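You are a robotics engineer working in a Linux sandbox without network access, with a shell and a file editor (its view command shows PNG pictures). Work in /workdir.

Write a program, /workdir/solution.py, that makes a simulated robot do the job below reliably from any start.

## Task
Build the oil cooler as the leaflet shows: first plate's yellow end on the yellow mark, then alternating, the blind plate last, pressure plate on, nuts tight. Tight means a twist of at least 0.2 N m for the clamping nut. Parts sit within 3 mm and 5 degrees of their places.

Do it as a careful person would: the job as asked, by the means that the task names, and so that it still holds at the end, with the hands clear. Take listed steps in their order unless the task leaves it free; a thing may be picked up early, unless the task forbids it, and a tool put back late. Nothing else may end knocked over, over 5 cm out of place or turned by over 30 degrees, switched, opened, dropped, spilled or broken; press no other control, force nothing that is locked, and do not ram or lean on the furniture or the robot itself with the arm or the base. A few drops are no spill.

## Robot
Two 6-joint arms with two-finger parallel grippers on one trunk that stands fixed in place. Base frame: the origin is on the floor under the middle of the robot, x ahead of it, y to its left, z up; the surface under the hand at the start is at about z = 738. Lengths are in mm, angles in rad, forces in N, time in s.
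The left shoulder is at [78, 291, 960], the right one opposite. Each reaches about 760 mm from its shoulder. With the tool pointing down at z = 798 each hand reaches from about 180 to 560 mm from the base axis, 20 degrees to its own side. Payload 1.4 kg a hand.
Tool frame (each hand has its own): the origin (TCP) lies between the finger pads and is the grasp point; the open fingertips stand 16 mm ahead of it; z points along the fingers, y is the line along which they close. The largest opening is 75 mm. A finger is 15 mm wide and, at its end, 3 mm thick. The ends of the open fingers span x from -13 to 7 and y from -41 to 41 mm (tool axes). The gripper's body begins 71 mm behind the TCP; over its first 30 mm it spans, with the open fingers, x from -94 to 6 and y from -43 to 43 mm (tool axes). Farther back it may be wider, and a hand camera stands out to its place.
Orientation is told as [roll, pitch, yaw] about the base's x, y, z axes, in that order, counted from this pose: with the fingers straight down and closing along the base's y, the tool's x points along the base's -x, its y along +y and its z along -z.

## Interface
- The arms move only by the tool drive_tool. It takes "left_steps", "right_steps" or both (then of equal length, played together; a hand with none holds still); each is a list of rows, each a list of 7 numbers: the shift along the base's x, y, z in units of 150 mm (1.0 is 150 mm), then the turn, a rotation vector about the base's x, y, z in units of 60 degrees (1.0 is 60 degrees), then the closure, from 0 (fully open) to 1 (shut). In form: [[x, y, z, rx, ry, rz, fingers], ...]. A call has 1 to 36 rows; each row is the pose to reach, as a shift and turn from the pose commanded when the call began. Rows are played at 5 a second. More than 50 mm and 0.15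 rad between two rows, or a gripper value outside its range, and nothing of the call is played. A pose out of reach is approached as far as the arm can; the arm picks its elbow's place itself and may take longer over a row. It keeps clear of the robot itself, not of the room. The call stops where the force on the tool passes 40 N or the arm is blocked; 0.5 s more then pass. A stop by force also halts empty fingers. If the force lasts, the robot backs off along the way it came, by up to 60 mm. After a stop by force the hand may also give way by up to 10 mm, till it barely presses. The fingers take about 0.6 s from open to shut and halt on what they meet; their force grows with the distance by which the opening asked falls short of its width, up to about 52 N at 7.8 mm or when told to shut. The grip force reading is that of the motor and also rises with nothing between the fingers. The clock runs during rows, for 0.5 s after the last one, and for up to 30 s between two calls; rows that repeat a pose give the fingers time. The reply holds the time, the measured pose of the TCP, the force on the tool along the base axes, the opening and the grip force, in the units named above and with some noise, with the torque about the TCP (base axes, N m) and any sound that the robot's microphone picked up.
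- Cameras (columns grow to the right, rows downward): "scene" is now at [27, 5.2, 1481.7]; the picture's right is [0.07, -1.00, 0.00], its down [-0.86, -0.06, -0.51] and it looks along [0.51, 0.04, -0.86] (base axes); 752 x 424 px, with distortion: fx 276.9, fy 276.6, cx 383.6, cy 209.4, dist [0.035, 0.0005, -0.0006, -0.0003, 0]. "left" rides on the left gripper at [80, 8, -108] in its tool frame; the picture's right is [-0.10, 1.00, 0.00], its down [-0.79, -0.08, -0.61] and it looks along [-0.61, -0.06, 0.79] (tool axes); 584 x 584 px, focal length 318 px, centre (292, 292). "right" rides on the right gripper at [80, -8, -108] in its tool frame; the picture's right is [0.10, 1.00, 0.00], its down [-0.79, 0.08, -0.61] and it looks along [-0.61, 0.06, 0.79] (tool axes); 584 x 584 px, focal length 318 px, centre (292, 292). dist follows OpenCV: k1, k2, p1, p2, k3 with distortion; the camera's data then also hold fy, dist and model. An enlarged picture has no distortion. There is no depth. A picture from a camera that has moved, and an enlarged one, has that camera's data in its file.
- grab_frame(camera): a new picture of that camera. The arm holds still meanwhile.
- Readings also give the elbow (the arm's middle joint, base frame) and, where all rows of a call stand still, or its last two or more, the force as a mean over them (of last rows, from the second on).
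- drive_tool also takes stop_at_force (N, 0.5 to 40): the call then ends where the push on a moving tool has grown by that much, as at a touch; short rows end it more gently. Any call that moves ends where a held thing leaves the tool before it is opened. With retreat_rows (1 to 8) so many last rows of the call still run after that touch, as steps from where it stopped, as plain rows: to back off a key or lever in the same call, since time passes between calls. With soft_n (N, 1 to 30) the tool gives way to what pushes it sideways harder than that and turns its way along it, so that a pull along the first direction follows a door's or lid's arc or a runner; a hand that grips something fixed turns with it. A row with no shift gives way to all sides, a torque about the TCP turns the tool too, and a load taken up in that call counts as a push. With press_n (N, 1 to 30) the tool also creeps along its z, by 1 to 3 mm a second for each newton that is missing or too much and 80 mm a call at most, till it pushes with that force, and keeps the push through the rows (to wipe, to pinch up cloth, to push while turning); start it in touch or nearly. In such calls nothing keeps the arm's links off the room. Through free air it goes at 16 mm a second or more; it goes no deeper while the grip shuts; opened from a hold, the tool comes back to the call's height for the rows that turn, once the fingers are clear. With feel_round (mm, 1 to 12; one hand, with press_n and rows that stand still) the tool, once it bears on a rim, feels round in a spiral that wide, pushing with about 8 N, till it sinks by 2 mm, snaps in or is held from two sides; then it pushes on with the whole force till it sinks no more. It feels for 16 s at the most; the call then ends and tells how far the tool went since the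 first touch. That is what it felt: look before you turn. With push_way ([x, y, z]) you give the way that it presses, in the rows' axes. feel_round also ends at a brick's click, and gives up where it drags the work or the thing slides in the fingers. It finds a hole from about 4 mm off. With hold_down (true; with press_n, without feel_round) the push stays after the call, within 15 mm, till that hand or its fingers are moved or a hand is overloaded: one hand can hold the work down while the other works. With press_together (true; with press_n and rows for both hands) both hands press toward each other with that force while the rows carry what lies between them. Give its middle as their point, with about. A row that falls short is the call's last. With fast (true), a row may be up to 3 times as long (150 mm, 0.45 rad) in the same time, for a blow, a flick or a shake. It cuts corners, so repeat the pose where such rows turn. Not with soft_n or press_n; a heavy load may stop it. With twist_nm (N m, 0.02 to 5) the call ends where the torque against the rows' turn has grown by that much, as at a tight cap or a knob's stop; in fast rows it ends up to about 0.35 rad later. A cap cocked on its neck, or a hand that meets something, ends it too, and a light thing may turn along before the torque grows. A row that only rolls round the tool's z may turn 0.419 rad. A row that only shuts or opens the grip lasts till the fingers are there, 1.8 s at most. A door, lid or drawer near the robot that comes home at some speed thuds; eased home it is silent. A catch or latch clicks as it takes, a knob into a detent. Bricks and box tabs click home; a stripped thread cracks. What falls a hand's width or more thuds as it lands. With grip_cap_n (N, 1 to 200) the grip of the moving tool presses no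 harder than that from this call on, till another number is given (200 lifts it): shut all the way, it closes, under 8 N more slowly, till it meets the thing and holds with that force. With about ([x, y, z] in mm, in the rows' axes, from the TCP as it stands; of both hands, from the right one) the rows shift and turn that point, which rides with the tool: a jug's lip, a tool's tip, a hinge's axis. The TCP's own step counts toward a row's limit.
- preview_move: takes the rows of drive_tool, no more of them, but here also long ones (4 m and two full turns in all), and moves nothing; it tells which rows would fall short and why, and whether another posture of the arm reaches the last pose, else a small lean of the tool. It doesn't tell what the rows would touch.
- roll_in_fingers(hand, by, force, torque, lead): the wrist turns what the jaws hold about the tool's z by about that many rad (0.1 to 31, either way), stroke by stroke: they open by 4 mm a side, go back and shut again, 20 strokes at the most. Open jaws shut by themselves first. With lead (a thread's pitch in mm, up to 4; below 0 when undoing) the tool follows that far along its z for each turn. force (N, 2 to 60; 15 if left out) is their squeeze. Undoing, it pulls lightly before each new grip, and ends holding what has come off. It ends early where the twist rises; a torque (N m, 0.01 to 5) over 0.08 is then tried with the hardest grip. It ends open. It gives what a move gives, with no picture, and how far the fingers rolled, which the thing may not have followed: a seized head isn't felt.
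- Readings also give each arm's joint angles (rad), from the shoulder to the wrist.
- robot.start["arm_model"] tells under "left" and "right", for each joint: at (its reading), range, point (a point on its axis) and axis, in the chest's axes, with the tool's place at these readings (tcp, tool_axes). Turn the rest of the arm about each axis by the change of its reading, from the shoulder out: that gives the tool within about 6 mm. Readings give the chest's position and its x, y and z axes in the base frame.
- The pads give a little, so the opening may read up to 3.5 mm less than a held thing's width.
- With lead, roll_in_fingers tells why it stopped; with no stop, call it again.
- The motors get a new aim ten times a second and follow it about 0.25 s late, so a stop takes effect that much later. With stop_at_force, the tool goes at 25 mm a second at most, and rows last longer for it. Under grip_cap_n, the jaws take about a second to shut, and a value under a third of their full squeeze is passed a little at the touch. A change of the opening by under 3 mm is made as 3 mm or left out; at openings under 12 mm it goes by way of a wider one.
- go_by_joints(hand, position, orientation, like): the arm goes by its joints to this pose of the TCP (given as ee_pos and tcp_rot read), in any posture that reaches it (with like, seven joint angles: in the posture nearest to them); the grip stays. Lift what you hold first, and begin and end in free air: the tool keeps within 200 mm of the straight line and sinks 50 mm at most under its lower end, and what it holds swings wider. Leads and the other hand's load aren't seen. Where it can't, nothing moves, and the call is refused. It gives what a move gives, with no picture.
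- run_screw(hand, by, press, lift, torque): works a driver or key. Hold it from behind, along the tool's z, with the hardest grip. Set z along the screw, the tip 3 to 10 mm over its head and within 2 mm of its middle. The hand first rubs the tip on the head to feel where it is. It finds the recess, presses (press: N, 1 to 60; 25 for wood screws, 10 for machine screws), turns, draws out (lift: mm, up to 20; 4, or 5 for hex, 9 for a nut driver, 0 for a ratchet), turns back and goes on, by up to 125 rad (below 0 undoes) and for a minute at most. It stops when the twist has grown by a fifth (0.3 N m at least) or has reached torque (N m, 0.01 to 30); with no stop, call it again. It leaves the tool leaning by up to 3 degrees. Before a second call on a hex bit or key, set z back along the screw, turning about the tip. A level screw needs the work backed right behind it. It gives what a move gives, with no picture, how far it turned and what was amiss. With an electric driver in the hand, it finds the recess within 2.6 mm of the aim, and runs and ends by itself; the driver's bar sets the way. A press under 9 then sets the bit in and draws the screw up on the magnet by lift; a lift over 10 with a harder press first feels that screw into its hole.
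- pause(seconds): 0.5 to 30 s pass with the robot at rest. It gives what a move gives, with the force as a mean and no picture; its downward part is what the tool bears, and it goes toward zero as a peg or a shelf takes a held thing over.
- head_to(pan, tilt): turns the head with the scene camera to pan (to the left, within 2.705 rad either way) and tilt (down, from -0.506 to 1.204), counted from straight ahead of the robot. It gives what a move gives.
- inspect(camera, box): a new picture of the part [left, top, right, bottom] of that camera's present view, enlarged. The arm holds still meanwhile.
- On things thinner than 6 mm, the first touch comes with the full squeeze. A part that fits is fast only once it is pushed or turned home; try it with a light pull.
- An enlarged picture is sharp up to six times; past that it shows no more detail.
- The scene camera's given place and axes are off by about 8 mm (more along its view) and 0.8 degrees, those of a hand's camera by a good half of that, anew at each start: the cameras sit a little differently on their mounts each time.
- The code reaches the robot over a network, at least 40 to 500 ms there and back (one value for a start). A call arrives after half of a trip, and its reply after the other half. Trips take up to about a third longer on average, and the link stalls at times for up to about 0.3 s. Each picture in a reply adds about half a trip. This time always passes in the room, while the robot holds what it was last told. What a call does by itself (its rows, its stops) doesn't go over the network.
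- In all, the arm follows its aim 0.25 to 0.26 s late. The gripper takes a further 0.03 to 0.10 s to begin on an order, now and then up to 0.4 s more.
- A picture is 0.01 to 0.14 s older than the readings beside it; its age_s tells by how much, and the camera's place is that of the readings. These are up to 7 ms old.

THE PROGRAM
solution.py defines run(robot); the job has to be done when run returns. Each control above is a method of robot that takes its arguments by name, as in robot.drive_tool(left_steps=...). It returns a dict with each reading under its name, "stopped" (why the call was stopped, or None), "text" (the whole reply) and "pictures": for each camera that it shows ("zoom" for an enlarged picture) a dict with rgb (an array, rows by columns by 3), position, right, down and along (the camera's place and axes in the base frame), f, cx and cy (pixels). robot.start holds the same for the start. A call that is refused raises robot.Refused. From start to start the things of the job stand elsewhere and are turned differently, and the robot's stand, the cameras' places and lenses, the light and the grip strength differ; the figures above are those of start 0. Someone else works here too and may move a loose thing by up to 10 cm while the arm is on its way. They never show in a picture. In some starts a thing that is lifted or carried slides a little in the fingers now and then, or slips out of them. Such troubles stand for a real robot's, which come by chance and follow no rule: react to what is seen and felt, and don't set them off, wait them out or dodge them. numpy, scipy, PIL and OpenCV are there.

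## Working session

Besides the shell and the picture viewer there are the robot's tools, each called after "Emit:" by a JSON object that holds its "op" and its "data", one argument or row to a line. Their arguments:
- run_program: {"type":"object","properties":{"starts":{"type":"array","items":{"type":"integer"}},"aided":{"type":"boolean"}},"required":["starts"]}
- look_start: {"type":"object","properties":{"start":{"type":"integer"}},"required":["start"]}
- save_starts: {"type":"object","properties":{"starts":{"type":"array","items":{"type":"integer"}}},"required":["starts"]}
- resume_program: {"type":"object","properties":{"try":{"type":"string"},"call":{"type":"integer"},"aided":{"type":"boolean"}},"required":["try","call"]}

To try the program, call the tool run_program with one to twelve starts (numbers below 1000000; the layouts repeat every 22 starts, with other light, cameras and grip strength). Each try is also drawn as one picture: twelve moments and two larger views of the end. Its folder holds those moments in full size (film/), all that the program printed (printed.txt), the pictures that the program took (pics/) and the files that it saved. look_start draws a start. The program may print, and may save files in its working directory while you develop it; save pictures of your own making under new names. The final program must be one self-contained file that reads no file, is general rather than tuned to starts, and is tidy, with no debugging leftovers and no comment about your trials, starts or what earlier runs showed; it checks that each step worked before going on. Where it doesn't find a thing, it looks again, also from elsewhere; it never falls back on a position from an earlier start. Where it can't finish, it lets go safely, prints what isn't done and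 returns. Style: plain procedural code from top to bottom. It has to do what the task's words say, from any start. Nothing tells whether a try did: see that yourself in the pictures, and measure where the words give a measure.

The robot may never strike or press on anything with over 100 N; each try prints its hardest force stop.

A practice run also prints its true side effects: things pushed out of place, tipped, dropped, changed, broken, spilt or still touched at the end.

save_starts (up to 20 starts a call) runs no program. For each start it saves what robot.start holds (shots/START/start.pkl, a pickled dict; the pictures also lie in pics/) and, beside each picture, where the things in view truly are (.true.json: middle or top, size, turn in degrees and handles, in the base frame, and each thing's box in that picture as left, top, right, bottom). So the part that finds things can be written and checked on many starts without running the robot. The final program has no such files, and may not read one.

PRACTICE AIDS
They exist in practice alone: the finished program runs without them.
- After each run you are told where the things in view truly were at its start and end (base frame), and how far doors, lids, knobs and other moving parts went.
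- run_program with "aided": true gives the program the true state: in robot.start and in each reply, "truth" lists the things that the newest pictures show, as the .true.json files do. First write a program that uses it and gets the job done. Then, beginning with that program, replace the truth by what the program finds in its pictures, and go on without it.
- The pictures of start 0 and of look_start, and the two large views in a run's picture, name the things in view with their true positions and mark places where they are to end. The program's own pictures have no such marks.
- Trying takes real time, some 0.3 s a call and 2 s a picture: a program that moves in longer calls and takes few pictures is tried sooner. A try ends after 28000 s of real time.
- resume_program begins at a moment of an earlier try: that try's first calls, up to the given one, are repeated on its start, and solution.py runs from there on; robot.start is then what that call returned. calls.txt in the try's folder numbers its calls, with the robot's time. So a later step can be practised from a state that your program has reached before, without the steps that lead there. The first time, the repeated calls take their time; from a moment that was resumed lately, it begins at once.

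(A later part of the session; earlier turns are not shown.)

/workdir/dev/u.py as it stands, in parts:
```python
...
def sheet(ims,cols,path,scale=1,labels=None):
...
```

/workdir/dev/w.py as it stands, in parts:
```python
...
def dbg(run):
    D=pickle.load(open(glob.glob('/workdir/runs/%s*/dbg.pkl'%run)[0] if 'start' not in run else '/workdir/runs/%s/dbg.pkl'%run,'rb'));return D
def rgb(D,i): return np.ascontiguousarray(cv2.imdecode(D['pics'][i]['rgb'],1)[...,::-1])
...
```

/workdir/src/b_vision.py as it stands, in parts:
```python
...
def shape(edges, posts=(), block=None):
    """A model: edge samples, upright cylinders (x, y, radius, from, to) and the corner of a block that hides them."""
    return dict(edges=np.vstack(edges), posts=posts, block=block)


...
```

```bash
cd /workdir; cat src/f_handling.py src/g_nuts.py src/h_job.py
```

```text
# ---------------------------------------------------------------- handling the parts

def look_at_lying(hand, kind, T, radius):
    """The lying part near T as this hand's camera sees it."""
    pic = hand_picture(hand)
    found = find_lying(pic, kind, T, (radius, radius), np.arange(-9, 10, 3) * DEG, 2, 0.6)
    note("lying", kind, [(gap(T, f[0]) * [1, 1, 1, 57, 57, 57], f[1]) for f in found])  #dbg
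    if not found:
        raise Trouble(f"the {kind} is not where it was")
    return min(found, key=lambda part: norm(part[0][:3, 3] - T[:3, 3]))[0]


def look_at_nut(hand, T):
    """The pose of a nut near T, from its bore in an enlarged picture, and the quality of the fit."""
    camera = dict(arms[hand]["view"], pose=tool_pose(hand) @ arms[hand]["mount"])
    pic = hand_picture(hand, zoom_box(camera, T[:3, 3], 56))
    return best_fit(pic, SHAPES["bore"], search_nuts(pic, T, (14, 14), 2) + [T], (5, 5, 5, 0.1, 0.1, 0.001))


def look_at_held(hand, kind, pic=None):
    """Measures how the part sits in the fingers; tells by how many mm its rim has moved there."""
    arm, tool = arms[hand], tool_pose(hand)
    if arm["opening"] < arm["grip"]["width"] - 5:
        raise Trouble(f"the {kind} has left the fingers")
    if kind == "nut":
        T, quality = look_at_nut(hand, tool @ inv(arm["hold"]))
    else:
        pivot = pose([1, 0, TIP - 4])
        guesses = [tool @ pivot @ pose(shift, ry(turn * DEG)) @ inv(pivot) @ inv(arm["hold"])
                   for shift in ((0, 0, 0), (0, 0, 4), (7, 0, 0), (-7, 0, 0)) for turn in (0, 5, -5, 12, -12)]
        T, quality = best_fit(pic or hand_picture(hand), SHAPES[kind], guesses, (5, 5, 5, 0.1, 0.1, 0.1))
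    hold = inv(T) @ tool_pose(hand)
    change = gap(inv(arm["hold"]), inv(hold))
    note("held", kind, change * [1, 1, 1, 57, 57, 57], quality, arm["opening"])  #dbg
    trace("held", kind=kind, T=T, cam=tool_pose(hand) @ arm["mount"], tool=tool, q=quality)  #dbg
    if quality < 0.6:
        raise Unseen(f"the {kind} is not seen in the fingers")
    arm["hold"] = hold
    return norm(change[:3]) + (13 if kind == "nut" else 90) * norm(change[3:])


def look_at_base(pic, model):
    """The base's pose as a camera finds it from where it is now."""
    for hand, arm in arms.items():
        if arm["grip"]:
            corners = list(itertools.product(*zip(*BODIES[arm["taken"][0]][0])))
            pic = mask_out(pic, tool_pose(hand) @ inv(arm["hold"]), corners)
    guesses = [raised(world["base"], height) for height in (0, 4, -4, 8, -8)]
    base, quality = best_fit(pic, model, guesses, (6, 6, 4, 0.01, 0.01, 0.02), (10, 6, 4, 3, 2, 2))
    note("base", gap(world["base"], base) * [1, 1, 1, 57, 57, 57], quality)  #dbg
    trace("base", T=base, cam=pic["pose"], model=model, q=quality)  #dbg
    if quality < 0.3 + 0.03 * norm(gap(world["base"], base)[:3]):
        raise Unseen("the base is not seen in its place")
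    return base


def pick(hand, kind, part, grip):
    arm, T = arms[hand], part["pose"]
    park(OTHER[hand])
    arm["closure"] = 1 - grip["opening"] / 75

    def above(height):
        return T @ pose(height * grip["up"]) @ grip["hold"]

    travel(hand, within_reach(hand, stepped_back(above(45), 25 * grip["final"]), T[:3, 3]), carry_height(kind))
    T = look_at_lying(hand, kind, T, 25)
    if spare_reach(hand, above(0)) < -4 or not is_clear(hand, grip, T, obstacles(part), -2):
        raise Trouble(f"the {kind} does not lie where this hand can take it")
    settle(hand, above(22), (2, 3, 1))
    T = look_at_lying(hand, kind, T, 8)
    for _ in range(4):
        settle(hand, above(11), (1.2, 2.5, 0.7))
        follow(hand, [above(7), above(3), above(0)])
        for _ in range(2):
            if miss(hand, above(0))[1] > 1.5:
                follow(hand, [above(0)])
        note("down", miss(hand, above(0)), spare_reach(hand, above(0)))  #dbg
        if np.all(miss(hand, above(0))[:2] < 3):
            break
        move(hand, above(16))
    else:
        raise Trouble(f"the fingers did not get down beside the {kind}")
    set_fingers(hand, 0)
    note("shut", arm["opening"], grip["width"])  #dbg
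    if not -4 < arm["opening"] - grip["width"] < 2.5:
        raise Trouble(f"the fingers did not close on the {kind}")
    arm.update(grip=grip, hold=inv(T) @ tool_pose(hand), load=WEIGHTS[kind], taken=(kind, T))
    world["parts"][kind] = [other for other in world["parts"][kind] if other is not part]
    move(hand, within_reach(hand, raised(tool_pose(hand), 20)), 7)
    look_at_held(hand, kind)


def stepped_back(tool, distance):
    """The tool's pose shifted level, toward its camera's side."""
    return pose(distance * unit(tool[:3, 0] * [1, 1, 0])) @ tool


def carry_height(kind):
    return world["base"][2, 3] + PIN_HEIGHT + (55 if kind == "cover" else 45)


def let_go(hand):
    arm = arms[hand]
    set_fingers(hand, arm["grip"]["opening"])
    arm.update(grip=None, load=0.0)


def rise(hand, height=None):
    """Draws the fingers out upward and lifts the hand to a height, or clear of the cooler's pins."""
    now = tool_pose(hand)
    lift = (height or carry_height("nut") - 12) - now[2, 3]
    if lift > 8:
        out = pose(min(lift, 24) * unit([0, 0, 1] - now[2, 1] * now[:3, 1])) @ now
        path = between(now, out, 8) + between(out, raised(out, max(0, lift - 24)), 15)
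        follow(hand, [within_reach(hand, T, T[:3, 3]) for T in path])


def put_down(hand, kind, T):
    """Carries the held part to T, close over the table if that way is free, and leaves it there."""
    arm, blocks = arms[hand], obstacles()
    now, over = tool_pose(hand) @ inv(arm["hold"]), raised(T, 30)
    free = norm(gap(now, over)[3:]) < 1 and all(
        has_room(kind, at, blocks) and is_clear(hand, arm["grip"], at, blocks, 8) for at in between(now, over, 15))
    travel(hand, within_reach(hand, over @ arm["hold"]), 0 if free else carry_height(kind))
    with contextlib.suppress(Unseen):
        look_at_held(hand, kind)
    settle(hand, raised(T, 14) @ arm["hold"], (3, 4, 1))
    follow(hand, [raised(T, height) @ arm["hold"] for height in (8, 4, 1, -2)])
    let_go(hand)
    rise(hand, T[2, 3] + 45)


def stack_part(hand, kind, seats):
    """Lowers the held plate or cover along the pins onto the stack."""
    arm, thickness = arms[hand], COVER_THICKNESS if kind == "cover" else PLATE_STEP / 2
    _, seat, roll = seating(hand, kind, arm["hold"], seats)
    base, clear, stack = world["base"], PIN_HEIGHT + thickness, seat[2, 3] - thickness

    def tool_at(height):
        return over_seat(base, seat, height, roll) @ arm["hold"]

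    for _ in range(4):
        aside = pose([-115 if kind == "cover" else -78, 0, 0]) @ stepped_back(tool_at(clear + 22), 60)
        travel(hand, within_reach(hand, aside), carry_height(kind))
        pic = hand_picture(hand)
        look_at_held(hand, kind, pic)
        base = look_at_base(pic, base_shape(world["top"]))
        move(hand, within_reach(hand, tool_at(clear + 14)))
        look_at_held(hand, kind)
        settle(hand, tool_at(clear + 5), (0.9, 2.5, 0.5))
        note("hover", miss(hand, tool_at(clear + 5)), spare_reach(hand, tool_at(clear + 5)), roll / DEG)  #dbg
        follow(hand, [tool_at(height) for height in clear - np.arange(0, 17, 4)])
        moved = look_at_held(hand, kind)
        note("on pins", moved, gap(over_seat(base, seat, clear - 16, roll), tool_pose(hand) @ inv(arm["hold"])) * [1, 1, 1, 57, 57, 57])  #dbg
        if moved < 5 and miss(hand, tool_at(clear - 16))[1] < 7:
            break
        move(hand, within_reach(hand, tool_at(clear + 14)))
    else:
        raise Trouble(f"the {kind} does not go onto the pins")
    on_pins, roll = tool_at(clear - 16), seating(hand, kind, arm["hold"], [seat], seat[2, 3] + 8)[2]
    tips = apply(inv(base) @ tool_at(0), hand_points(hand, arm["grip"]["opening"]))[:, 2].min()
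    lowest = max(stack + thickness - 3, stack + 1 - tips)
    follow(hand, between(on_pins, tool_at(lowest), 7))
    note("low", lowest - stack - thickness, miss(hand, tool_at(lowest)))  #dbg
    let_go(hand)
    rise(hand)
    move(hand, within_reach(hand, raised(stepped_back(tool_pose(hand), 70), 20)))
    if not is_seated(hand_picture(hand), kind, seat):
        raise Trouble(f"the {kind} is not in its seat")


def is_seated(pic, kind, seat):
    """Whether the picture shows the plate or cover in its seat; if so, it is the cooler's new top."""
    base = look_at_base(pic, base_shape((kind, seat), False))
    (T, quality), (_, turned) = [fit(pic, SHAPES[kind], base @ seat @ pose(R=rz(turn)), (5, 5, 5, 0.05, 0.05, 0.05),
                                     (8, 5, 3, 2, 2)) for turn in (0, np.pi)]
    off = gap(base @ seat, T)
    note("SEATED?", off * [1, 1, 1, 57, 57, 57], quality, turned, truth("plate", base[:3, 3] + [0, 0, 70]))  #dbg
    trace("seated", kind=kind, T=T, cam=pic["pose"], q=quality)  #dbg
    seated = (quality > max(0.6, turned if kind == "plate" else 0)
              and norm(off[:2]) < 3 and abs(off[2]) < 2.5 and norm(off[3:]) < 3 * DEG)
    if seated:
        world["top"] = kind, nudge(seat, off * [1, 1, 0, 0, 0, 1]) if kind == "plate" else seat
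    return seated


# ---------------------------------------------------------------- the nuts

PITCH = 1.25
NUT_OPENING = 40.0
SWEEP_STEP = 8 * DEG
TWIST = 0.35                # N m; tight is 0.2


def set_nut_on(hand, seats):
    """Lowers the held nut until the stud's tip has gone into it."""
    arm, on_tip = arms[hand], STUD_HEIGHT + NUT_HEIGHT
    _, seat, _ = seating(hand, "nut", arm["hold"], seats)
    base, model = world["base"], base_shape(world["top"])

    def tool_at(height):
        return over_seat(base, seat, height) @ arm["hold"]

    travel(hand, within_reach(hand, tool_at(on_tip + 12)), carry_height("nut"))
    for _ in range(8):
        look_at_held(hand, "nut")
        base = look_at_base(hand_picture(hand), model)
        nut = inv(base) @ tool_pose(hand) @ inv(arm["hold"])
        note("nut at", nut[:3, 3] - [*seat[:2, 3], on_tip], truth("nut", tool_pose(hand)[:3, 3]))  #dbg
        if nut[2, 3] < on_tip - 3 and norm((nut - seat)[:2, 3]) < 4:
            let_go(hand)
            return
        if nut[2, 3] < on_tip + 6:
            move(hand, raised(tool_pose(hand), on_tip + 8 - nut[2, 3]))
        settle(hand, tool_at(on_tip + 4), (0.8, 2, 0.7))
        follow(hand, [tool_at(on_tip - depth) for depth in (0, 3, 6, 9)])
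    raise Trouble("the nut does not go onto its stud")


def around_nut(stud, yaw, tilt):
    R = facing(yaw, tilt)
    return pose(apply(world["base"], [*stud, COVER_TOP + 9]) - R @ [1, 0, TIP], R)


def widest_sweep(stud):
    """The hand that can turn the nut on a stud the farthest in one stroke, and its poses along that stroke."""
    best = None, []
    for tilt, hand in itertools.product(np.arange(-14, -39, -4) * DEG, SIDE):
        poses = [around_nut(stud, yaw, tilt) for yaw in np.arange(np.pi, -np.pi, -SWEEP_STEP)]
        for reached, stretch in itertools.groupby(poses, lambda T: spare_reach(hand, T) > 15):
            sweep = list(stretch)
            if reached and len(sweep) > len(best[1]) + 1:
                best = hand, sweep
    if len(best[1]) < 4:
        raise Trouble("no hand can turn the nut")
    return best


def reach_around(hand, sweep):
    """Brings the open fingers around a nut on its stud, to the beginning of their stroke."""
    if norm(gap(sweep[0], tool_pose(hand))[:3]) > 25:
        rise(OTHER[hand])
        park(OTHER[hand])
        rise(hand)
        arms[hand]["closure"] = 1 - NUT_OPENING / 75
        middle = sweep[len(sweep) // 3]
        travel(hand, within_reach(hand, raised(middle, 28)), carry_height("nut"))
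        settle(hand, raised(middle, 24), (2, 3, 1))
        move(hand, middle, 10)
    nearest = int(np.argmin([norm(gap(T, tool_pose(hand))[3:]) for T in sweep]))
    follow(hand, sweep[:max(1, nearest):2][::-1], fast=True)
    settle(hand, sweep[0], (2, 2.5, 1), 3)


def turn_nut(hand, sweep, opening, twist):
    """One clockwise stroke. Tells by how much it turned the nut, and whether it ended because of the twist."""
    reach_around(hand, sweep)
    set_fingers(hand, opening)
    if not 22.5 < arms[hand]["opening"] < 28.5:
        raise Trouble("the fingers did not close on the nut")
    start, twisted = heading(tool_pose(hand)), False
    try:
        follow(hand, sweep, twist_nm=twist)
    except Trouble as stop:
        twisted = "torque" in str(stop)
        if not twisted:
            raise
    turned = (start - heading(tool_pose(hand)) + 1) % (2 * np.pi) - 1
    note("stroke", turned / DEG, twisted, arms[hand]["torque"], DBG["last"][hand + "_grasp_force"])  #dbg
    if twisted and not opening: probe(hand)  #dbg
    set_fingers(hand, NUT_OPENING)
    return turned, twisted


def gap_under_nut(hand, stud):
    """How far the nut on a stud stands over the cover."""
    base = look_at_base(hand_picture(hand), base_shape(world["top"]))
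    seat = base @ pose([*stud, COVER_TOP + NUT_HEIGHT])
    T, quality = look_at_nut(hand, raised(seat, 3))
    off = gap(seat, T)
    note("GAP", off * [1, 1, 1, 57, 57, 57], quality, truth("nut", seat[:3, 3]))  #dbg
    if quality < 0.6 or norm(off[:2]) > 5:
        raise Trouble("the nut is not seen on its stud")
    sight = apply(inv(seat) @ tool_pose(hand) @ arms[hand]["mount"], [0, 0, 0]) - off[:3]
    return off[2] - sight[2] * (off[:2] @ sight[:2]) / (sight[:2] @ sight[:2])


def run_nut_down(stud):
    """Turns a nut down until it is about to touch the cover."""
    (hand, sweep), gaps = widest_sweep(stud), [np.inf] * 4
    while not gaps[-1] > gaps[-4] - 0.5:
        reach_around(hand, sweep[len(sweep) // 2:])
        gaps.append(gap_under_nut(hand, stud))
        to_go = (gaps[-1] - 0.7) / PITCH * 2 * np.pi
        if to_go < np.pi:
            return
        while to_go > 3 * SWEEP_STEP:
            turned, twisted = turn_nut(hand, sweep[:int(to_go / SWEEP_STEP) + 1], 20, 0.25)
            to_go = 0 if twisted else to_go - turned
    if gaps[-1] > 2.5:
        raise Trouble("the nut does not run down its stud")


def tighten_nut(stud):
    """Turns a nut until it resists with the twist that makes it tight; tells how far it still went."""
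    (hand, sweep), total = widest_sweep(stud), 0.0
    sweep = sweep[max(0, len(sweep) // 2 - 6):][:13]
    for stroke_number in range(14):
        turned, twisted = turn_nut(hand, sweep, 0, TWIST if stroke_number < 8 else 0.75 * TWIST)
        total += turned
        if twisted and turned < 10 * DEG and gap_under_nut(hand, stud) < 2.5:
            return total
    raise Trouble("the nut does not get tight")


def tighten_nuts(attempt):
    """Goes round the nuts crosswise until none of them gives any more."""
    for _ in range(4):
        if max(tighten_nut(stud) for stud in STUDS) < 15 * DEG:
            return
    raise Trouble("the nuts do not stay tight")


# ---------------------------------------------------------------- the job

def clear_hands():
    """Puts back what a hand still holds, and takes both hands away."""
    keep_readings(world["robot"].pause(seconds=0.5))
    for hand, arm in arms.items():
        if arm["grip"] and arm["opening"] > arm["grip"]["width"] - 5:
            with contextlib.suppress(Trouble):
                put_down(hand, *arm["taken"])
        arm.update(grip=None, load=0.0)
        if not is_parked(hand):
            set_fingers(hand, min(75, arm["opening"] + 10))
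            rise(hand)
            park(hand)


def persist(step, *arguments):
    """Does a step. After any trouble it frees the hands, looks over the table anew and tries again."""
    for attempt in range(10):
        try:
            return step(*arguments, attempt)
        except Trouble as trouble:
            print(f"Looking again: {trouble}.")
            note("TROUBLE", trouble, truth(""))  #dbg
            clear_hands()
            survey()
    raise Trouble("the step failed ten times")


def take(kind, blind, seats):
    """Gets a part into a hand that can bring it onto one of the seats, and tells which hand."""
    for _ in range(3):
        part, hand, grip, rest = plan(kind, [part for part in world["parts"][kind] if part["blind"] == blind], seats)
        note("PLAN", kind, seats[0][:3, 3], part["pose"], hand, grip["hold"], rest if rest is not None else "")  #dbg
        pick(hand, kind, part, grip)
        if rest is None:
            return hand
        put_down(hand, kind, rest)
        world["parts"][kind].append(dict(part, pose=rest))
    raise Trouble(f"the {kind} did not come within reach")


def fit_plate(kind, blind, seats, attempt):
    if attempt:
        pic = scene_picture(world["base"][:3, 3] + [0, 0, 20], 380)
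        if any(is_seated(pic, kind, seat) for seat in seats):
            return
    stack_part(take(kind, blind, seats), kind, seats)


def fit_nut(stud, attempt):
    seats = [pose([*stud, COVER_TOP + NUT_HEIGHT], rz(turn * DEG)) for turn in range(0, 360, 15)]
    over_stud = raised(world["base"] @ seats[0], 5)
    if not (attempt and search_nuts(scene_picture(over_stud[:3, 3], 380), over_stud, (0, 0), 1)):
        set_nut_on(take("nut", False, seats), seats)
    run_nut_down(stud)


def get_ready():
    for hand in SIDE:
        park(hand)
    find_base()
    calibrate()
    map_clutter(survey())
    plates, covers = [[part["pose"] for part in world["parts"][kind]] for kind in ("plate", "cover")]
    world["rests"] = {"plate": plates, "cover": covers, "nut": [
        T @ pose([x, 0, NUT_HEIGHT - COVER_THICKNESS]) for T in covers for x in (-60, 0, 60)]}


def run(robot):
    begin(robot)
    steps = [("finding the parts", get_ready, ())]
    for k in range(9):
        seat = pose([0, 0, (k + 0.5) * PLATE_STEP], rz(k * np.pi))
        steps.append((f"channel plate {k + 1}" if k < 8 else "the blind plate", persist, (fit_plate, "plate", k == 8, [seat])))
    seats = [pose([0, 0, COVER_TOP], rz(turn)) for turn in (0, np.pi)]
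    steps.append(("the pressure plate", persist, (fit_plate, "cover", False, seats)))
    steps += [(f"nut {k + 1}", persist, (fit_nut, stud)) for k, stud in enumerate(STUDS)]
    steps.append(("tightening the nuts", persist, (tighten_nuts,)))
    steps = steps[resumed(robot):]  #dbg
    try:
        while steps:
            _, step, arguments = steps[0]
            step(*arguments)
            del steps[0]
            checkpoint(16 - len(steps))  #dbg
    except (Trouble, robot.Refused) as trouble:
        print(f"Stopped: {trouble}. Not done: {', '.join(step[0] for step in steps)}.")
    try:
        clear_hands()
    except (Trouble, robot.Refused) as trouble:
        print(f"The hands could not be taken away: {trouble}.")
    fetch_picture("scene"); note("FINAL", truth("plate"), truth("nut"))  #dbg
```

```bash
cd /workdir; cat src/z_debug.py; cat dev/e11.py; cat dev/w.py; cat dev/rep.py dev/ed.py; cat dev/sum.sh dev/n.sh dev/show.py; ls dev runs
```

```text
# ---- development only
import pickle, time, traceback
np.set_printoptions(suppress=True, linewidth=250, precision=2)
DBG = dict(calls=[], pics=[], trace=[], n=0, t0=time.time(), truth=None, last=None)
def fmt(a):
    if isinstance(a, (float, np.floating)): return "%.2f" % a
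    if isinstance(a, np.ndarray) and a.shape == (4, 4): return str(np.r_[a[:3, 3], Rotation.from_matrix(a[:3, :3]).as_euler("xyz") / DEG])
    if isinstance(a, (list, tuple)): return "(" + ", ".join(fmt(b) for b in a) + ")"
    return str(a)
def note(*a):
    with open("notes.txt", "a") as f: print("[c%d p%d %ds]" % (DBG["n"], len(DBG["pics"]) - 1, time.time() - DBG["t0"]), *[fmt(b) for b in a], file=f)
def trace(tag, **k): DBG["trace"].append(dict(tag=tag, call=DBG["n"], pic=len(DBG["pics"]) - 1, **k))
def checkpoint(name, **k):
    pickle.dump(({a: b for a, b in world.items() if a != "robot"}, arms, k), open("state_%s.pkl" % name, "wb")); note("CHECKPOINT", name)
def restore(robot, path):
    w, a, k = pickle.load(open(path, "rb")); world.update(w, robot=robot); arms.update(a); return k
RESUME = None
_begin = begin
def begin(robot):
    if RESUME is None: _begin(robot)
def resumed(robot):
    if RESUME is None: return 0
    restore(robot, "/workdir/runs/%s/state_%d.pkl" % RESUME[:2]); DBG["n"] = RESUME[2]; return RESUME[1]
def truth(name, near=None):
    t = [x for x in DBG["truth"] or [] if name in x["name"]]
    if near is not None and t: t = [min(t, key=lambda x: norm(np.array(x["centre"]) - near))]
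    return [(x["centre"], x["yaw"], x["tilt"]) for x in t]
def probe(hand):
    T = tool_pose(hand); c = pose(apply(T, [1, 0, TIP])); G = c @ pose(R=rz(-4 * DEG)) @ inv(c) @ T
    follow(hand, [G] * 3); note("PROBE", (heading(T) - heading(tool_pose(hand))) / DEG, arms[hand]["torque"], truth("nut", T[:3, 3]))
DROP = dict(p=0.0, rng=np.random.default_rng(int(time.time() * 1000) % 100000), last=None, rows=(2, 8))
_command = command
def command(hand, aims, **options):
    arm = arms[hand]
    if arm["grip"] and len(aims) > 7 and DROP["last"] is not arm["taken"]:
        DROP["last"] = arm["taken"]
        if DROP["rng"].random() < DROP["p"]:
            k = min(len(aims) - 1, int(DROP["rng"].integers(*DROP["rows"]))); now = arm["aim"]
            aims = [T for A, B in zip([now] + aims, aims) for T in between(A, B, 48, 0.148)][:k + 1]
            rows = [[*(T[:3, 3] - now[:3, 3]) / 150, *rotvec(T[:3, :3] @ now[:3, :3].T) / (60 * DEG), 1 if i < k - 2 else 1 - (arm["opening"] + 4) / 75] for i, T in enumerate(aims)]
            keep_readings(world["robot"].drive_tool(**{hand + "_steps": np.round(rows, 6).tolist()})); arm["aim"] = aims[-1]
            _command(hand, [aims[-1]]); note("DROPPED", k)
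            return "test drop"
    return _command(hand, aims, **options)
class Spy:
    def __init__(self, robot): self.r = robot; self.start = robot.start; self.Refused = robot.Refused
    def __getattr__(self, name):
        def call(**k):
            r = getattr(self.r, name)(**k); DBG["n"] += 1
            if r.get("truth"): DBG["truth"] = r["truth"]
            if "time_s" in r: DBG["last"] = r
            DBG["calls"].append((name, k, {a: b for a, b in r.items() if a != "pictures"}))
            if "sound" in r["text"] or "heard" in r["text"]: note("SOUND", [l for l in r["text"].split("\n") if "sound" in l or "heard" in l])
            for p in r.get("pictures", {}).values():
                DBG["pics"].append(dict(p, rgb=cv2.imencode(".jpg", p["rgb"][..., ::-1], [1, 96, cv2.IMWRITE_JPEG_SAMPLING_FACTOR, cv2.IMWRITE_JPEG_SAMPLING_FACTOR_444])[1], cam=k.get("camera"), call=DBG["n"], truth=r.get("truth"), opening={h: a.get("opening") for h, a in arms.items()}))
            return r
        return call
_run = run
def run(robot):
    try: _run(Spy(robot))
    except Exception: note(traceback.format_exc()); print(traceback.format_exc()[-700:])
    note("END", DBG["last"] and DBG["last"]["time_s"])
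    pickle.dump(dict(DBG, arms=arms, world={a: b for a, b in world.items() if a != "robot"}), open("dbg.pkl", "wb"))
def run(robot):
    begin(robot); get_ready(); DROP["p"] = 1
    nutseats = lambda s: [pose([*s, COVER_TOP + NUT_HEIGHT], rz(turn * DEG)) for turn in range(0, 360, 15)]
    jobs = [("plate", [pose([0, 0, 2], rz(k * np.pi))]) for k in range(6)] + [("cover", [pose([0, 0, 44], rz(a)) for a in (0, np.pi)])] + [("nut", nutseats(s)) for s in STUDS]
    for kind, seats in jobs:
        try:
            hand = take(kind, False, seats)
            if kind == "nut": set_nut_on(hand, seats)
            else: stack_part(hand, kind, seats)
        except Trouble as t:
            note("T", kind, t); clear_hands()
    survey()
    fetch_picture("scene")
    for t in list(DBG["truth"]):
        if "clamping" in t["name"]: scene_picture(np.array(t["centre"]), 150); note("NUT", t["centre"], t["yaw"], t["tilt"])
        elif t["name"].endswith("plate"): note("PLATE", t["centre"], t["yaw"], t["tilt"])
    hand_picture("left")
# loads the solution's modules into one namespace for offline tests
import glob,pickle,time,sys
for f in sorted(glob.glob('/workdir/src/[a-y]_*.py')): exec(compile(open(f).read(),f,'exec'))
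from u import load,sheet
np.set_printoptions(suppress=True,linewidth=200,precision=2)
def note(*a,**k): pass
def draw(pic,model,T,im=None,k=1):
    im=cv2.resize(pic['rgb'],None,fx=k,fy=k,interpolation=cv2.INTER_CUBIC) if im is None else im
    C=inv(pic['pose'])@T
    m=match(pic,model,C,2)
    if m:
      for u,f,w in zip(pixels(pic,apply(C,m[0])),m[2],m[3]):
        cv2.circle(im,tuple(int(x) for x in np.round(((u+.5)*k-.5)*4)),4,(0,255,0) if w>.5 and norm(u-f)<1 else (255,0,0),-1,cv2.LINE_AA,2)
    return im
def dbg(run):
    D=pickle.load(open(glob.glob('/workdir/runs/%s*/dbg.pkl'%run)[0] if 'start' not in run else '/workdir/runs/%s/dbg.pkl'%run,'rb'));return D
def rgb(D,i): return np.ascontiguousarray(cv2.imdecode(D['pics'][i]['rgb'],1)[...,::-1])
def trace(*a,**k): pass
def hpic(D,i):
    p=dict(D['pics'][i],rgb=rgb(D,i));h=p['cam']
    if h=='scene': return prepare(p,D['world']['scene']['pose'])
    arms.update(D['arms']);a=arms[h];a['play']=0;a['read']=camera_pose(p)@inv(a['given mount']);tool=tool_pose(h);a['opening']=p['opening'][h]
    return mask_gripper(prepare(p,tool@a['mount']),tool,p['opening'][h])
def rep(f,*pairs):
    f='/workdir/src/'+f if not f.startswith('/') else f
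    s=open(f).read()
    for a,b in zip(pairs[::2],pairs[1::2]):
        assert s.count(a)==1,(s.count(a),a)
        s=s.replace(a,b)
    open(f,'w').write(s)
def repdef(f,name,new):
    import re
    f='/workdir/src/'+f
    s=open(f).read()
    m=re.search(r'^def '+name+r'\(.*?(?=^\S|\Z)(?<=\n\n)',s,re.S|re.M);assert m,name
    old=m.group(0);tail=old[len(old.rstrip('\n')):]
    open(f,'w').write(s[:m.start()]+(new.strip('\n')+tail if new else '')+s[m.end():])
from rep import *
rep('z_debug.py','class Spy:','''DROP = dict(p=0.0, rng=np.random.default_rng(int(time.time() * 1000) % 100000), last=None, rows=(2, 8))
_command = command
def command(hand, aims, **options):
    arm = arms[hand]
    if arm["grip"] and len(aims) > 7 and DROP["last"] is not arm["taken"]:
        DROP["last"] = arm["taken"]
        if DROP["rng"].random() < DROP["p"]:
            k = min(len(aims) - 1, int(DROP["rng"].integers(*DROP["rows"]))); now = arm["aim"]
            aims = [T for A, B in zip([now] + aims, aims) for T in between(A, B, 48, 0.148)][:k + 1]
            rows = [[*(T[:3, 3] - now[:3, 3]) / 150, *rotvec(T[:3, :3] @ now[:3, :3].T) / (60 * DEG), 1 if i < k - 2 else 1 - (arm["opening"] + 4) / 75] for i, T in enumerate(aims)]
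            keep_readings(world["robot"].drive_tool(**{hand + "_steps": np.round(rows, 6).tolist()})); arm["aim"] = aims[-1]
            _command(hand, [aims[-1]]); note("DROPPED", k)
            return "test drop"
    return _command(hand, aims, **options)
class Spy:''')
#!/bin/bash
for d in /workdir/runs/$1*; do echo "== $d"; cat $d/printed.txt | cut -c1-200 | tail -${2:-6}; grep -E 'SOUND|MARGINAL|END|Error|force passed' $d/notes.txt | cut -c1-200; done
#!/bin/bash
# n.sh RUN from to : notes between call numbers
grep -E '^\[c' /workdir/runs/$1/notes.txt | awk -v a=$2 -v b=$3 '{n=substr($1,3)+0; if(n>=a&&n<=b)print}' | sed -E 's/  +/ /g' | cut -c1-${4:-200}
from w import *
ims=[];lab=[]
for a in sys.argv[1:-2]:
    run,I=a.split('=');D=dbg(run)
    for i in ([int(a) for a in I.split(',')] if ':' not in I else range(*[int(a) for a in I.split(':')])): ims.append(rgb(D,i));lab.append('%s %d'%(run[9:],i))
sheet(ims,int(sys.argv[-2]),'a.png',float(sys.argv[-1]),lab)
dev:
a.png
all.png
b.png
c.png
cl.py
clutter.png
e1.py
e10.py
e11.py
e2.py
e3.py
e4.py
e5.py
e6.py
e7.py
e8.py
e9.py
ear.sh
ed.py
exp1.py
exp2.py
exp3.py
exp4.py
exp5.py
geo.pkl
geo.py
h.py
k.py
kin.py
n.sh
rep.py
show.py
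slips.py
sum.sh
t1.pkl
t1.py
t10.py
t11.py
t12.py
t13.py
t14.py
t15.py
t16.py
t17.py
t18.py
t19.py
t2.pkl
t2.py
t20.py
t21.py
t22.py
t23.py
t24.py
t25.py
t26.py
t27.py
t3.py
t4.py
t5.pkl
t5.py
t6.py
t7.pkl
t7.py
t8.py
t9.pkl
t9.py
tr.py
u.py
v.py
w.py

runs:
002_start1
003_start1
004_start3
005_start3
006_start25
006_start3
006_start47
007_start1
007_start9
008_start0
008_start1
008_start11
008_start13
008_start14
008_start15
008_start16
008_start19
008_start2
008_start4
008_start5
008_start7
009_start0
009_start5
010_start0
011_start0
012_start0
013_start0
014_start0
015_start0
016_start0
017_start0
018_start0
019_start0
020_start1
020_start2
021_start1
021_start2
022_start1
023_start1
024_start2
024_start7
025_start2
025_start7
026_start3
026_start5
026_start7
026_start8
```

```bash
cd /workdir; for s in 5; do grep -E 'nut|NUT|SURVEY|STOPPED' runs/026_start$s/notes.txt | sed -E 's/  +/ /g' | cut -c1-260; done
```

```text
[c36 p19 47s] SURVEY ((plate, (([652.07 38.33 765.69 -0.14 -0.01 87.63], True), ([ 387.26 -244.67 767.18 0.03 -0.01 96.3 ], False), ([ 474.51 -235.02 767.35 -0.01 -0.06 96.36], False), ([370.95 256.92 766.12 -0.09 0.11 89.76], False), ([458.98 256.64 765.93 -0
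[c148 p40 175s] PLAN nut [52. 37. 60.] [420.24 393.71 766.57 -0. 0. 0. ] left [ -2.14 -0.57 3.14 -180. 15. -165. ] 
[c150 p41 177s] lying nut (([-3.31 0.12 -0.47 -0. 0. 0. ], 0.65))
[c152 p42 179s] lying nut ()
[c152 p42 179s] T nut the nut is not where it was
[c156 p42 183s] PLAN nut [-52. -37. 60.] [ 559.92 -418.34 766.6 0. 0. 0. ] right [ -5.24 3.02 1.76 180. 34. 150. ] 
[c158 p43 186s] lying nut ()
[c158 p43 186s] T nut the nut is not where it was
[c162 p43 190s] PLAN nut [-52. 37. 60.] [ 446.5 -402.31 766.63 0. 0. -0. ] right [ -2.22 0. 3.14 180. 15. 180. ] 
[c164 p44 192s] lying nut ()
[c164 p44 192s] T nut the nut is not where it was
[c168 p44 197s] PLAN nut [ 52. -37. 60.] [530.32 405.87 766.57 -0. 0. -0. ] left [ -4.72 -1.27 2.33 -180. 28. -165. ] 
[c170 p45 199s] lying nut (([-1.59 -0.95 -1.03 -0. 0. 0. ], 0.92))
[c172 p46 200s] lying nut (([ 1.47 0.64 -0.52 -0. 0. -0. ], 0.71))
[c177 p47 204s] held nut [ 1.88 1.07 -1.42 0.14 0.24 0.01] 1.00 24.80
[c179 p47 206s] T nut the left arm was stopped: test drop
[c186 p50 216s] SURVEY ((plate, (([652.01 38.3 765.76 -0.14 -0.01 87.63], True), ([ 387.69 -244.15 767.38 0.04 -0.02 96.23], False), ([ 475.68 -234.71 767.3 -0.02 -0.06 96.47], False), ([371.29 257.07 766. -0.08 0.1 89.94], False), ([458.38 256.52 766.12 -0.11
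[c188 p52 219s] NUT (425.00, 398.00, 754.00) -89.00 0
[c189 p53 220s] NUT (536.00, 411.00, 754.00) -69.00 0
[c190 p54 220s] NUT (453.00, -398.00, 754.00) 126.00 0
[c191 p55 221s] NUT (566.00, -414.00, 754.00) -78.00 0
```

View /workdir/start0/pics/000_scene.png

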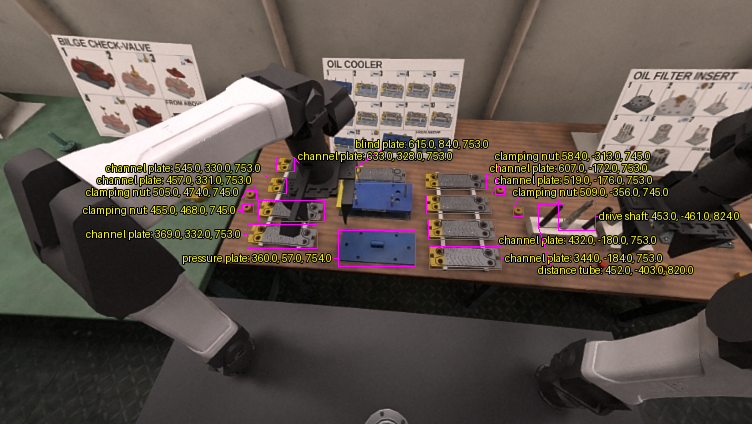

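```bash
cd /workdir/dev; python show.py 026_start5=41,42,43,44,45,46 3 0.9
```

```text
(no output)
```

View /workdir/dev/a.png

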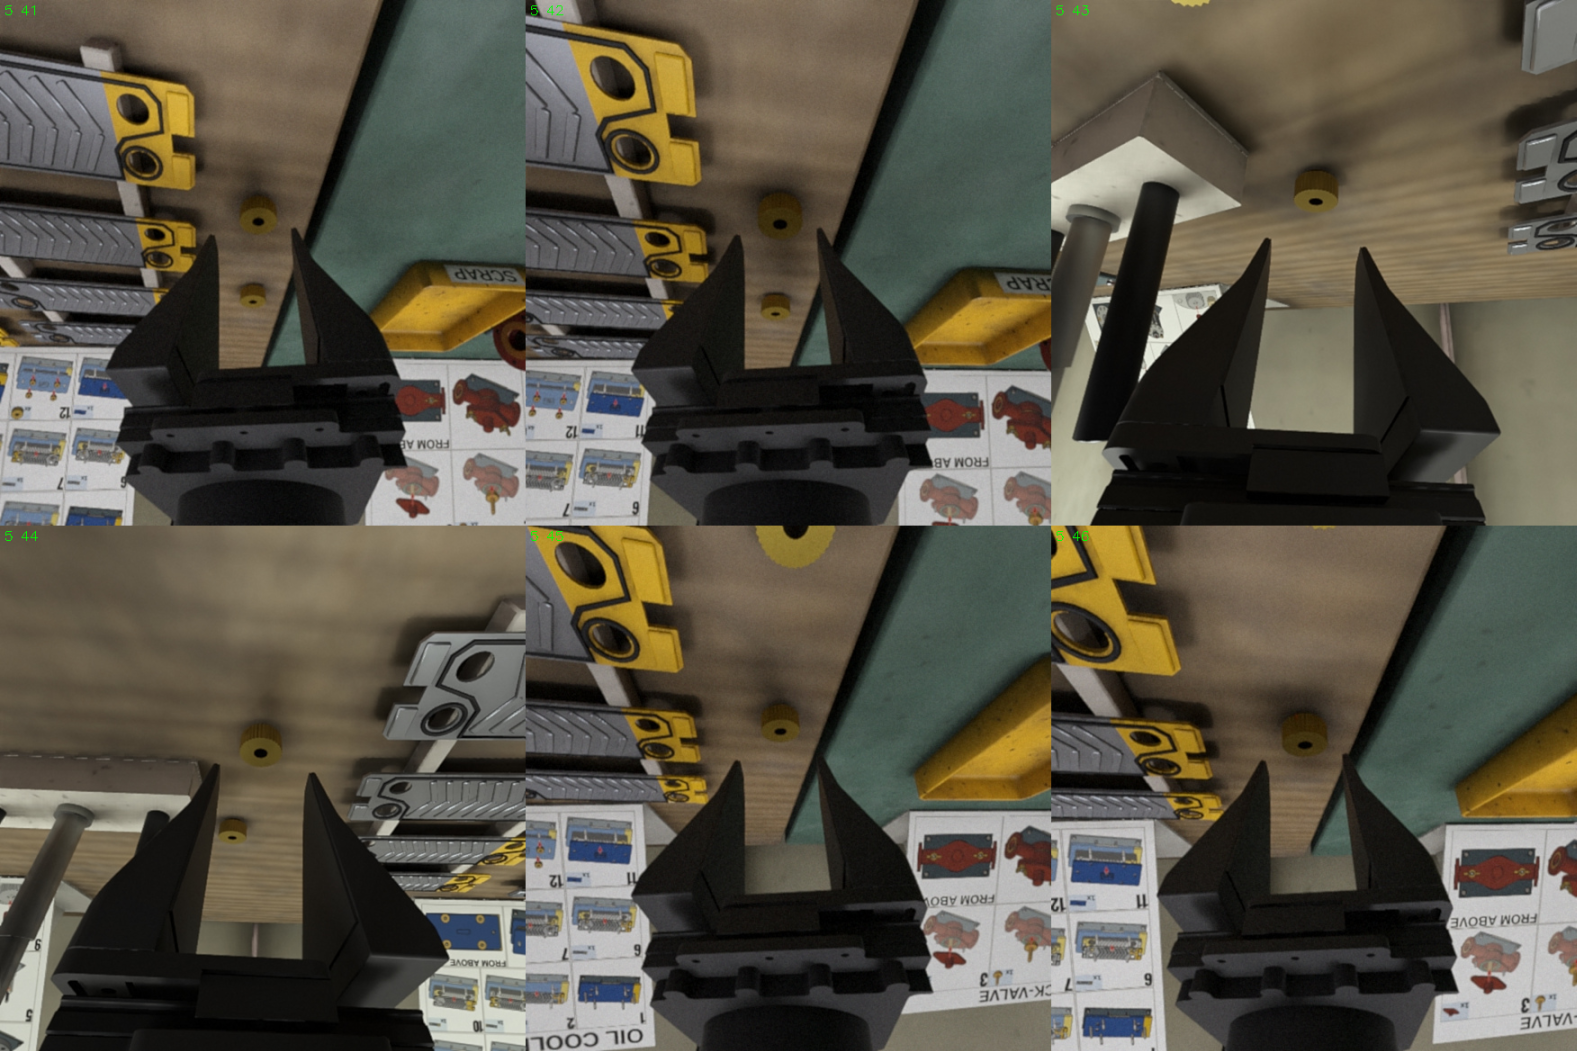

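```bash
cd /workdir/dev; cat > t28.py <<'E'
from w import *
ims=[];lab=[]
def brass(rgb): return (rgb[...,1]-rgb[...,2])/(rgb[...,1]+rgb[...,2]+10)
for run,I in (('026_start5',(42,44,52,54)),('025_start7',(194,196))):
    D=dbg(run)
    for i in I:
        im=rgb(D,i); print(run,i,im.shape,D['pics'][i]['cam'],D['pics'][i]['f'])
        b=np.uint8(np.clip(brass(cv2.GaussianBlur(im.astype(np.float32),(0,0),.6)),0,1)*255)
        for a in (im,np.dstack([b]*3)):
            a=cv2.resize(a,(584,int(584*a.shape[0]/a.shape[1])));c=np.zeros((584,584,3),np.uint8);c[:a.shape[0]]=a
            ims.append(c);lab.append(str(i))
sheet(ims,4,'a.png',0.75,lab)
E
python t28.py; cat u.py
```

```text
026_start5 42 (584, 584, 3) left 318.3
026_start5 44 (584, 584, 3) right 318.3
026_start5 52 (421, 752, 3) scene 4146.7
026_start5 54 (421, 752, 3) scene 4283.2
025_start7 194 (421, 752, 3) scene 861.1
025_start7 196 (584, 584, 3) right 318.3
import pickle,cv2,numpy as np
def load(run): return pickle.load(open(f'/workdir/runs/{run}/log.pkl','rb'))
def sheet(ims,cols,path,scale=1,labels=None):
    h=max(i.shape[0] for i in ims);w=max(i.shape[1] for i in ims)
    rows=(len(ims)+cols-1)//cols
    g=np.zeros((rows*h,cols*w,3),np.uint8)
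    for k,i in enumerate(ims):
        i=np.ascontiguousarray(i).copy()
        if i.ndim==2:i=np.dstack([i]*3)
        if labels is not None: cv2.putText(i,str(labels[k]),(4,16),0,0.5/min(1,scale*1.3),(0,255,0),1)
        g[k//cols*h:k//cols*h+i.shape[0],k%cols*w:k%cols*w+i.shape[1]]=i
    if scale!=1:g=cv2.resize(g,None,fx=scale,fy=scale,interpolation=cv2.INTER_AREA if scale<1 else cv2.INTER_CUBIC)
    cv2.imwrite(path,g[:,:,::-1])
from k import *
def camT(p): return pose(p['position'],Rotation.from_matrix(np.stack([p['right'],p['down'],p['along']],1)).as_matrix())
def px(p,P): return P[...,:2]/P[...,2:]*p['f']+[p['cx']-.5,p['cy']-.5]
def tf(T,X): return np.asarray(X,float)@T[:3,:3].T+T[:3,3]
def orthoview(p,Tco,xr,yr,s,z=0,grid=10,gamma=1):
    xs=np.arange(xr[0]*s,xr[1]*s+1)/s;ys=np.arange(yr[1]*s,yr[0]*s-1,-1)/s
    X,Y=np.meshgrid(xs,ys);U=px(p,tf(Tco,np.dstack([X,Y,X*0+z]))).astype(np.float32)
    im=cv2.remap(p['rgb'],U[...,0],U[...,1],cv2.INTER_CUBIC)
    im=(255*(im/255)**gamma).astype(np.uint8)
    if grid:
        for x in range(int(np.ceil(xr[0]/grid))*grid,xr[1]+1,grid):
            for y in range(int(np.ceil(yr[0]/grid))*grid,yr[1]+1,grid):
                cv2.drawMarker(im,(int((x-xr[0])*s),int((yr[1]-y)*s)),(255,0,0),cv2.MARKER_CROSS,4)
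                if x==int(np.ceil(xr[0]/grid))*grid: cv2.putText(im,str(y),(2,int((yr[1]-y)*s)+4),0,.35,(0,255,0))
            cv2.putText(im,str(x),(int((x-xr[0])*s)-8,10),0,.35,(0,255,0))
    return im
```

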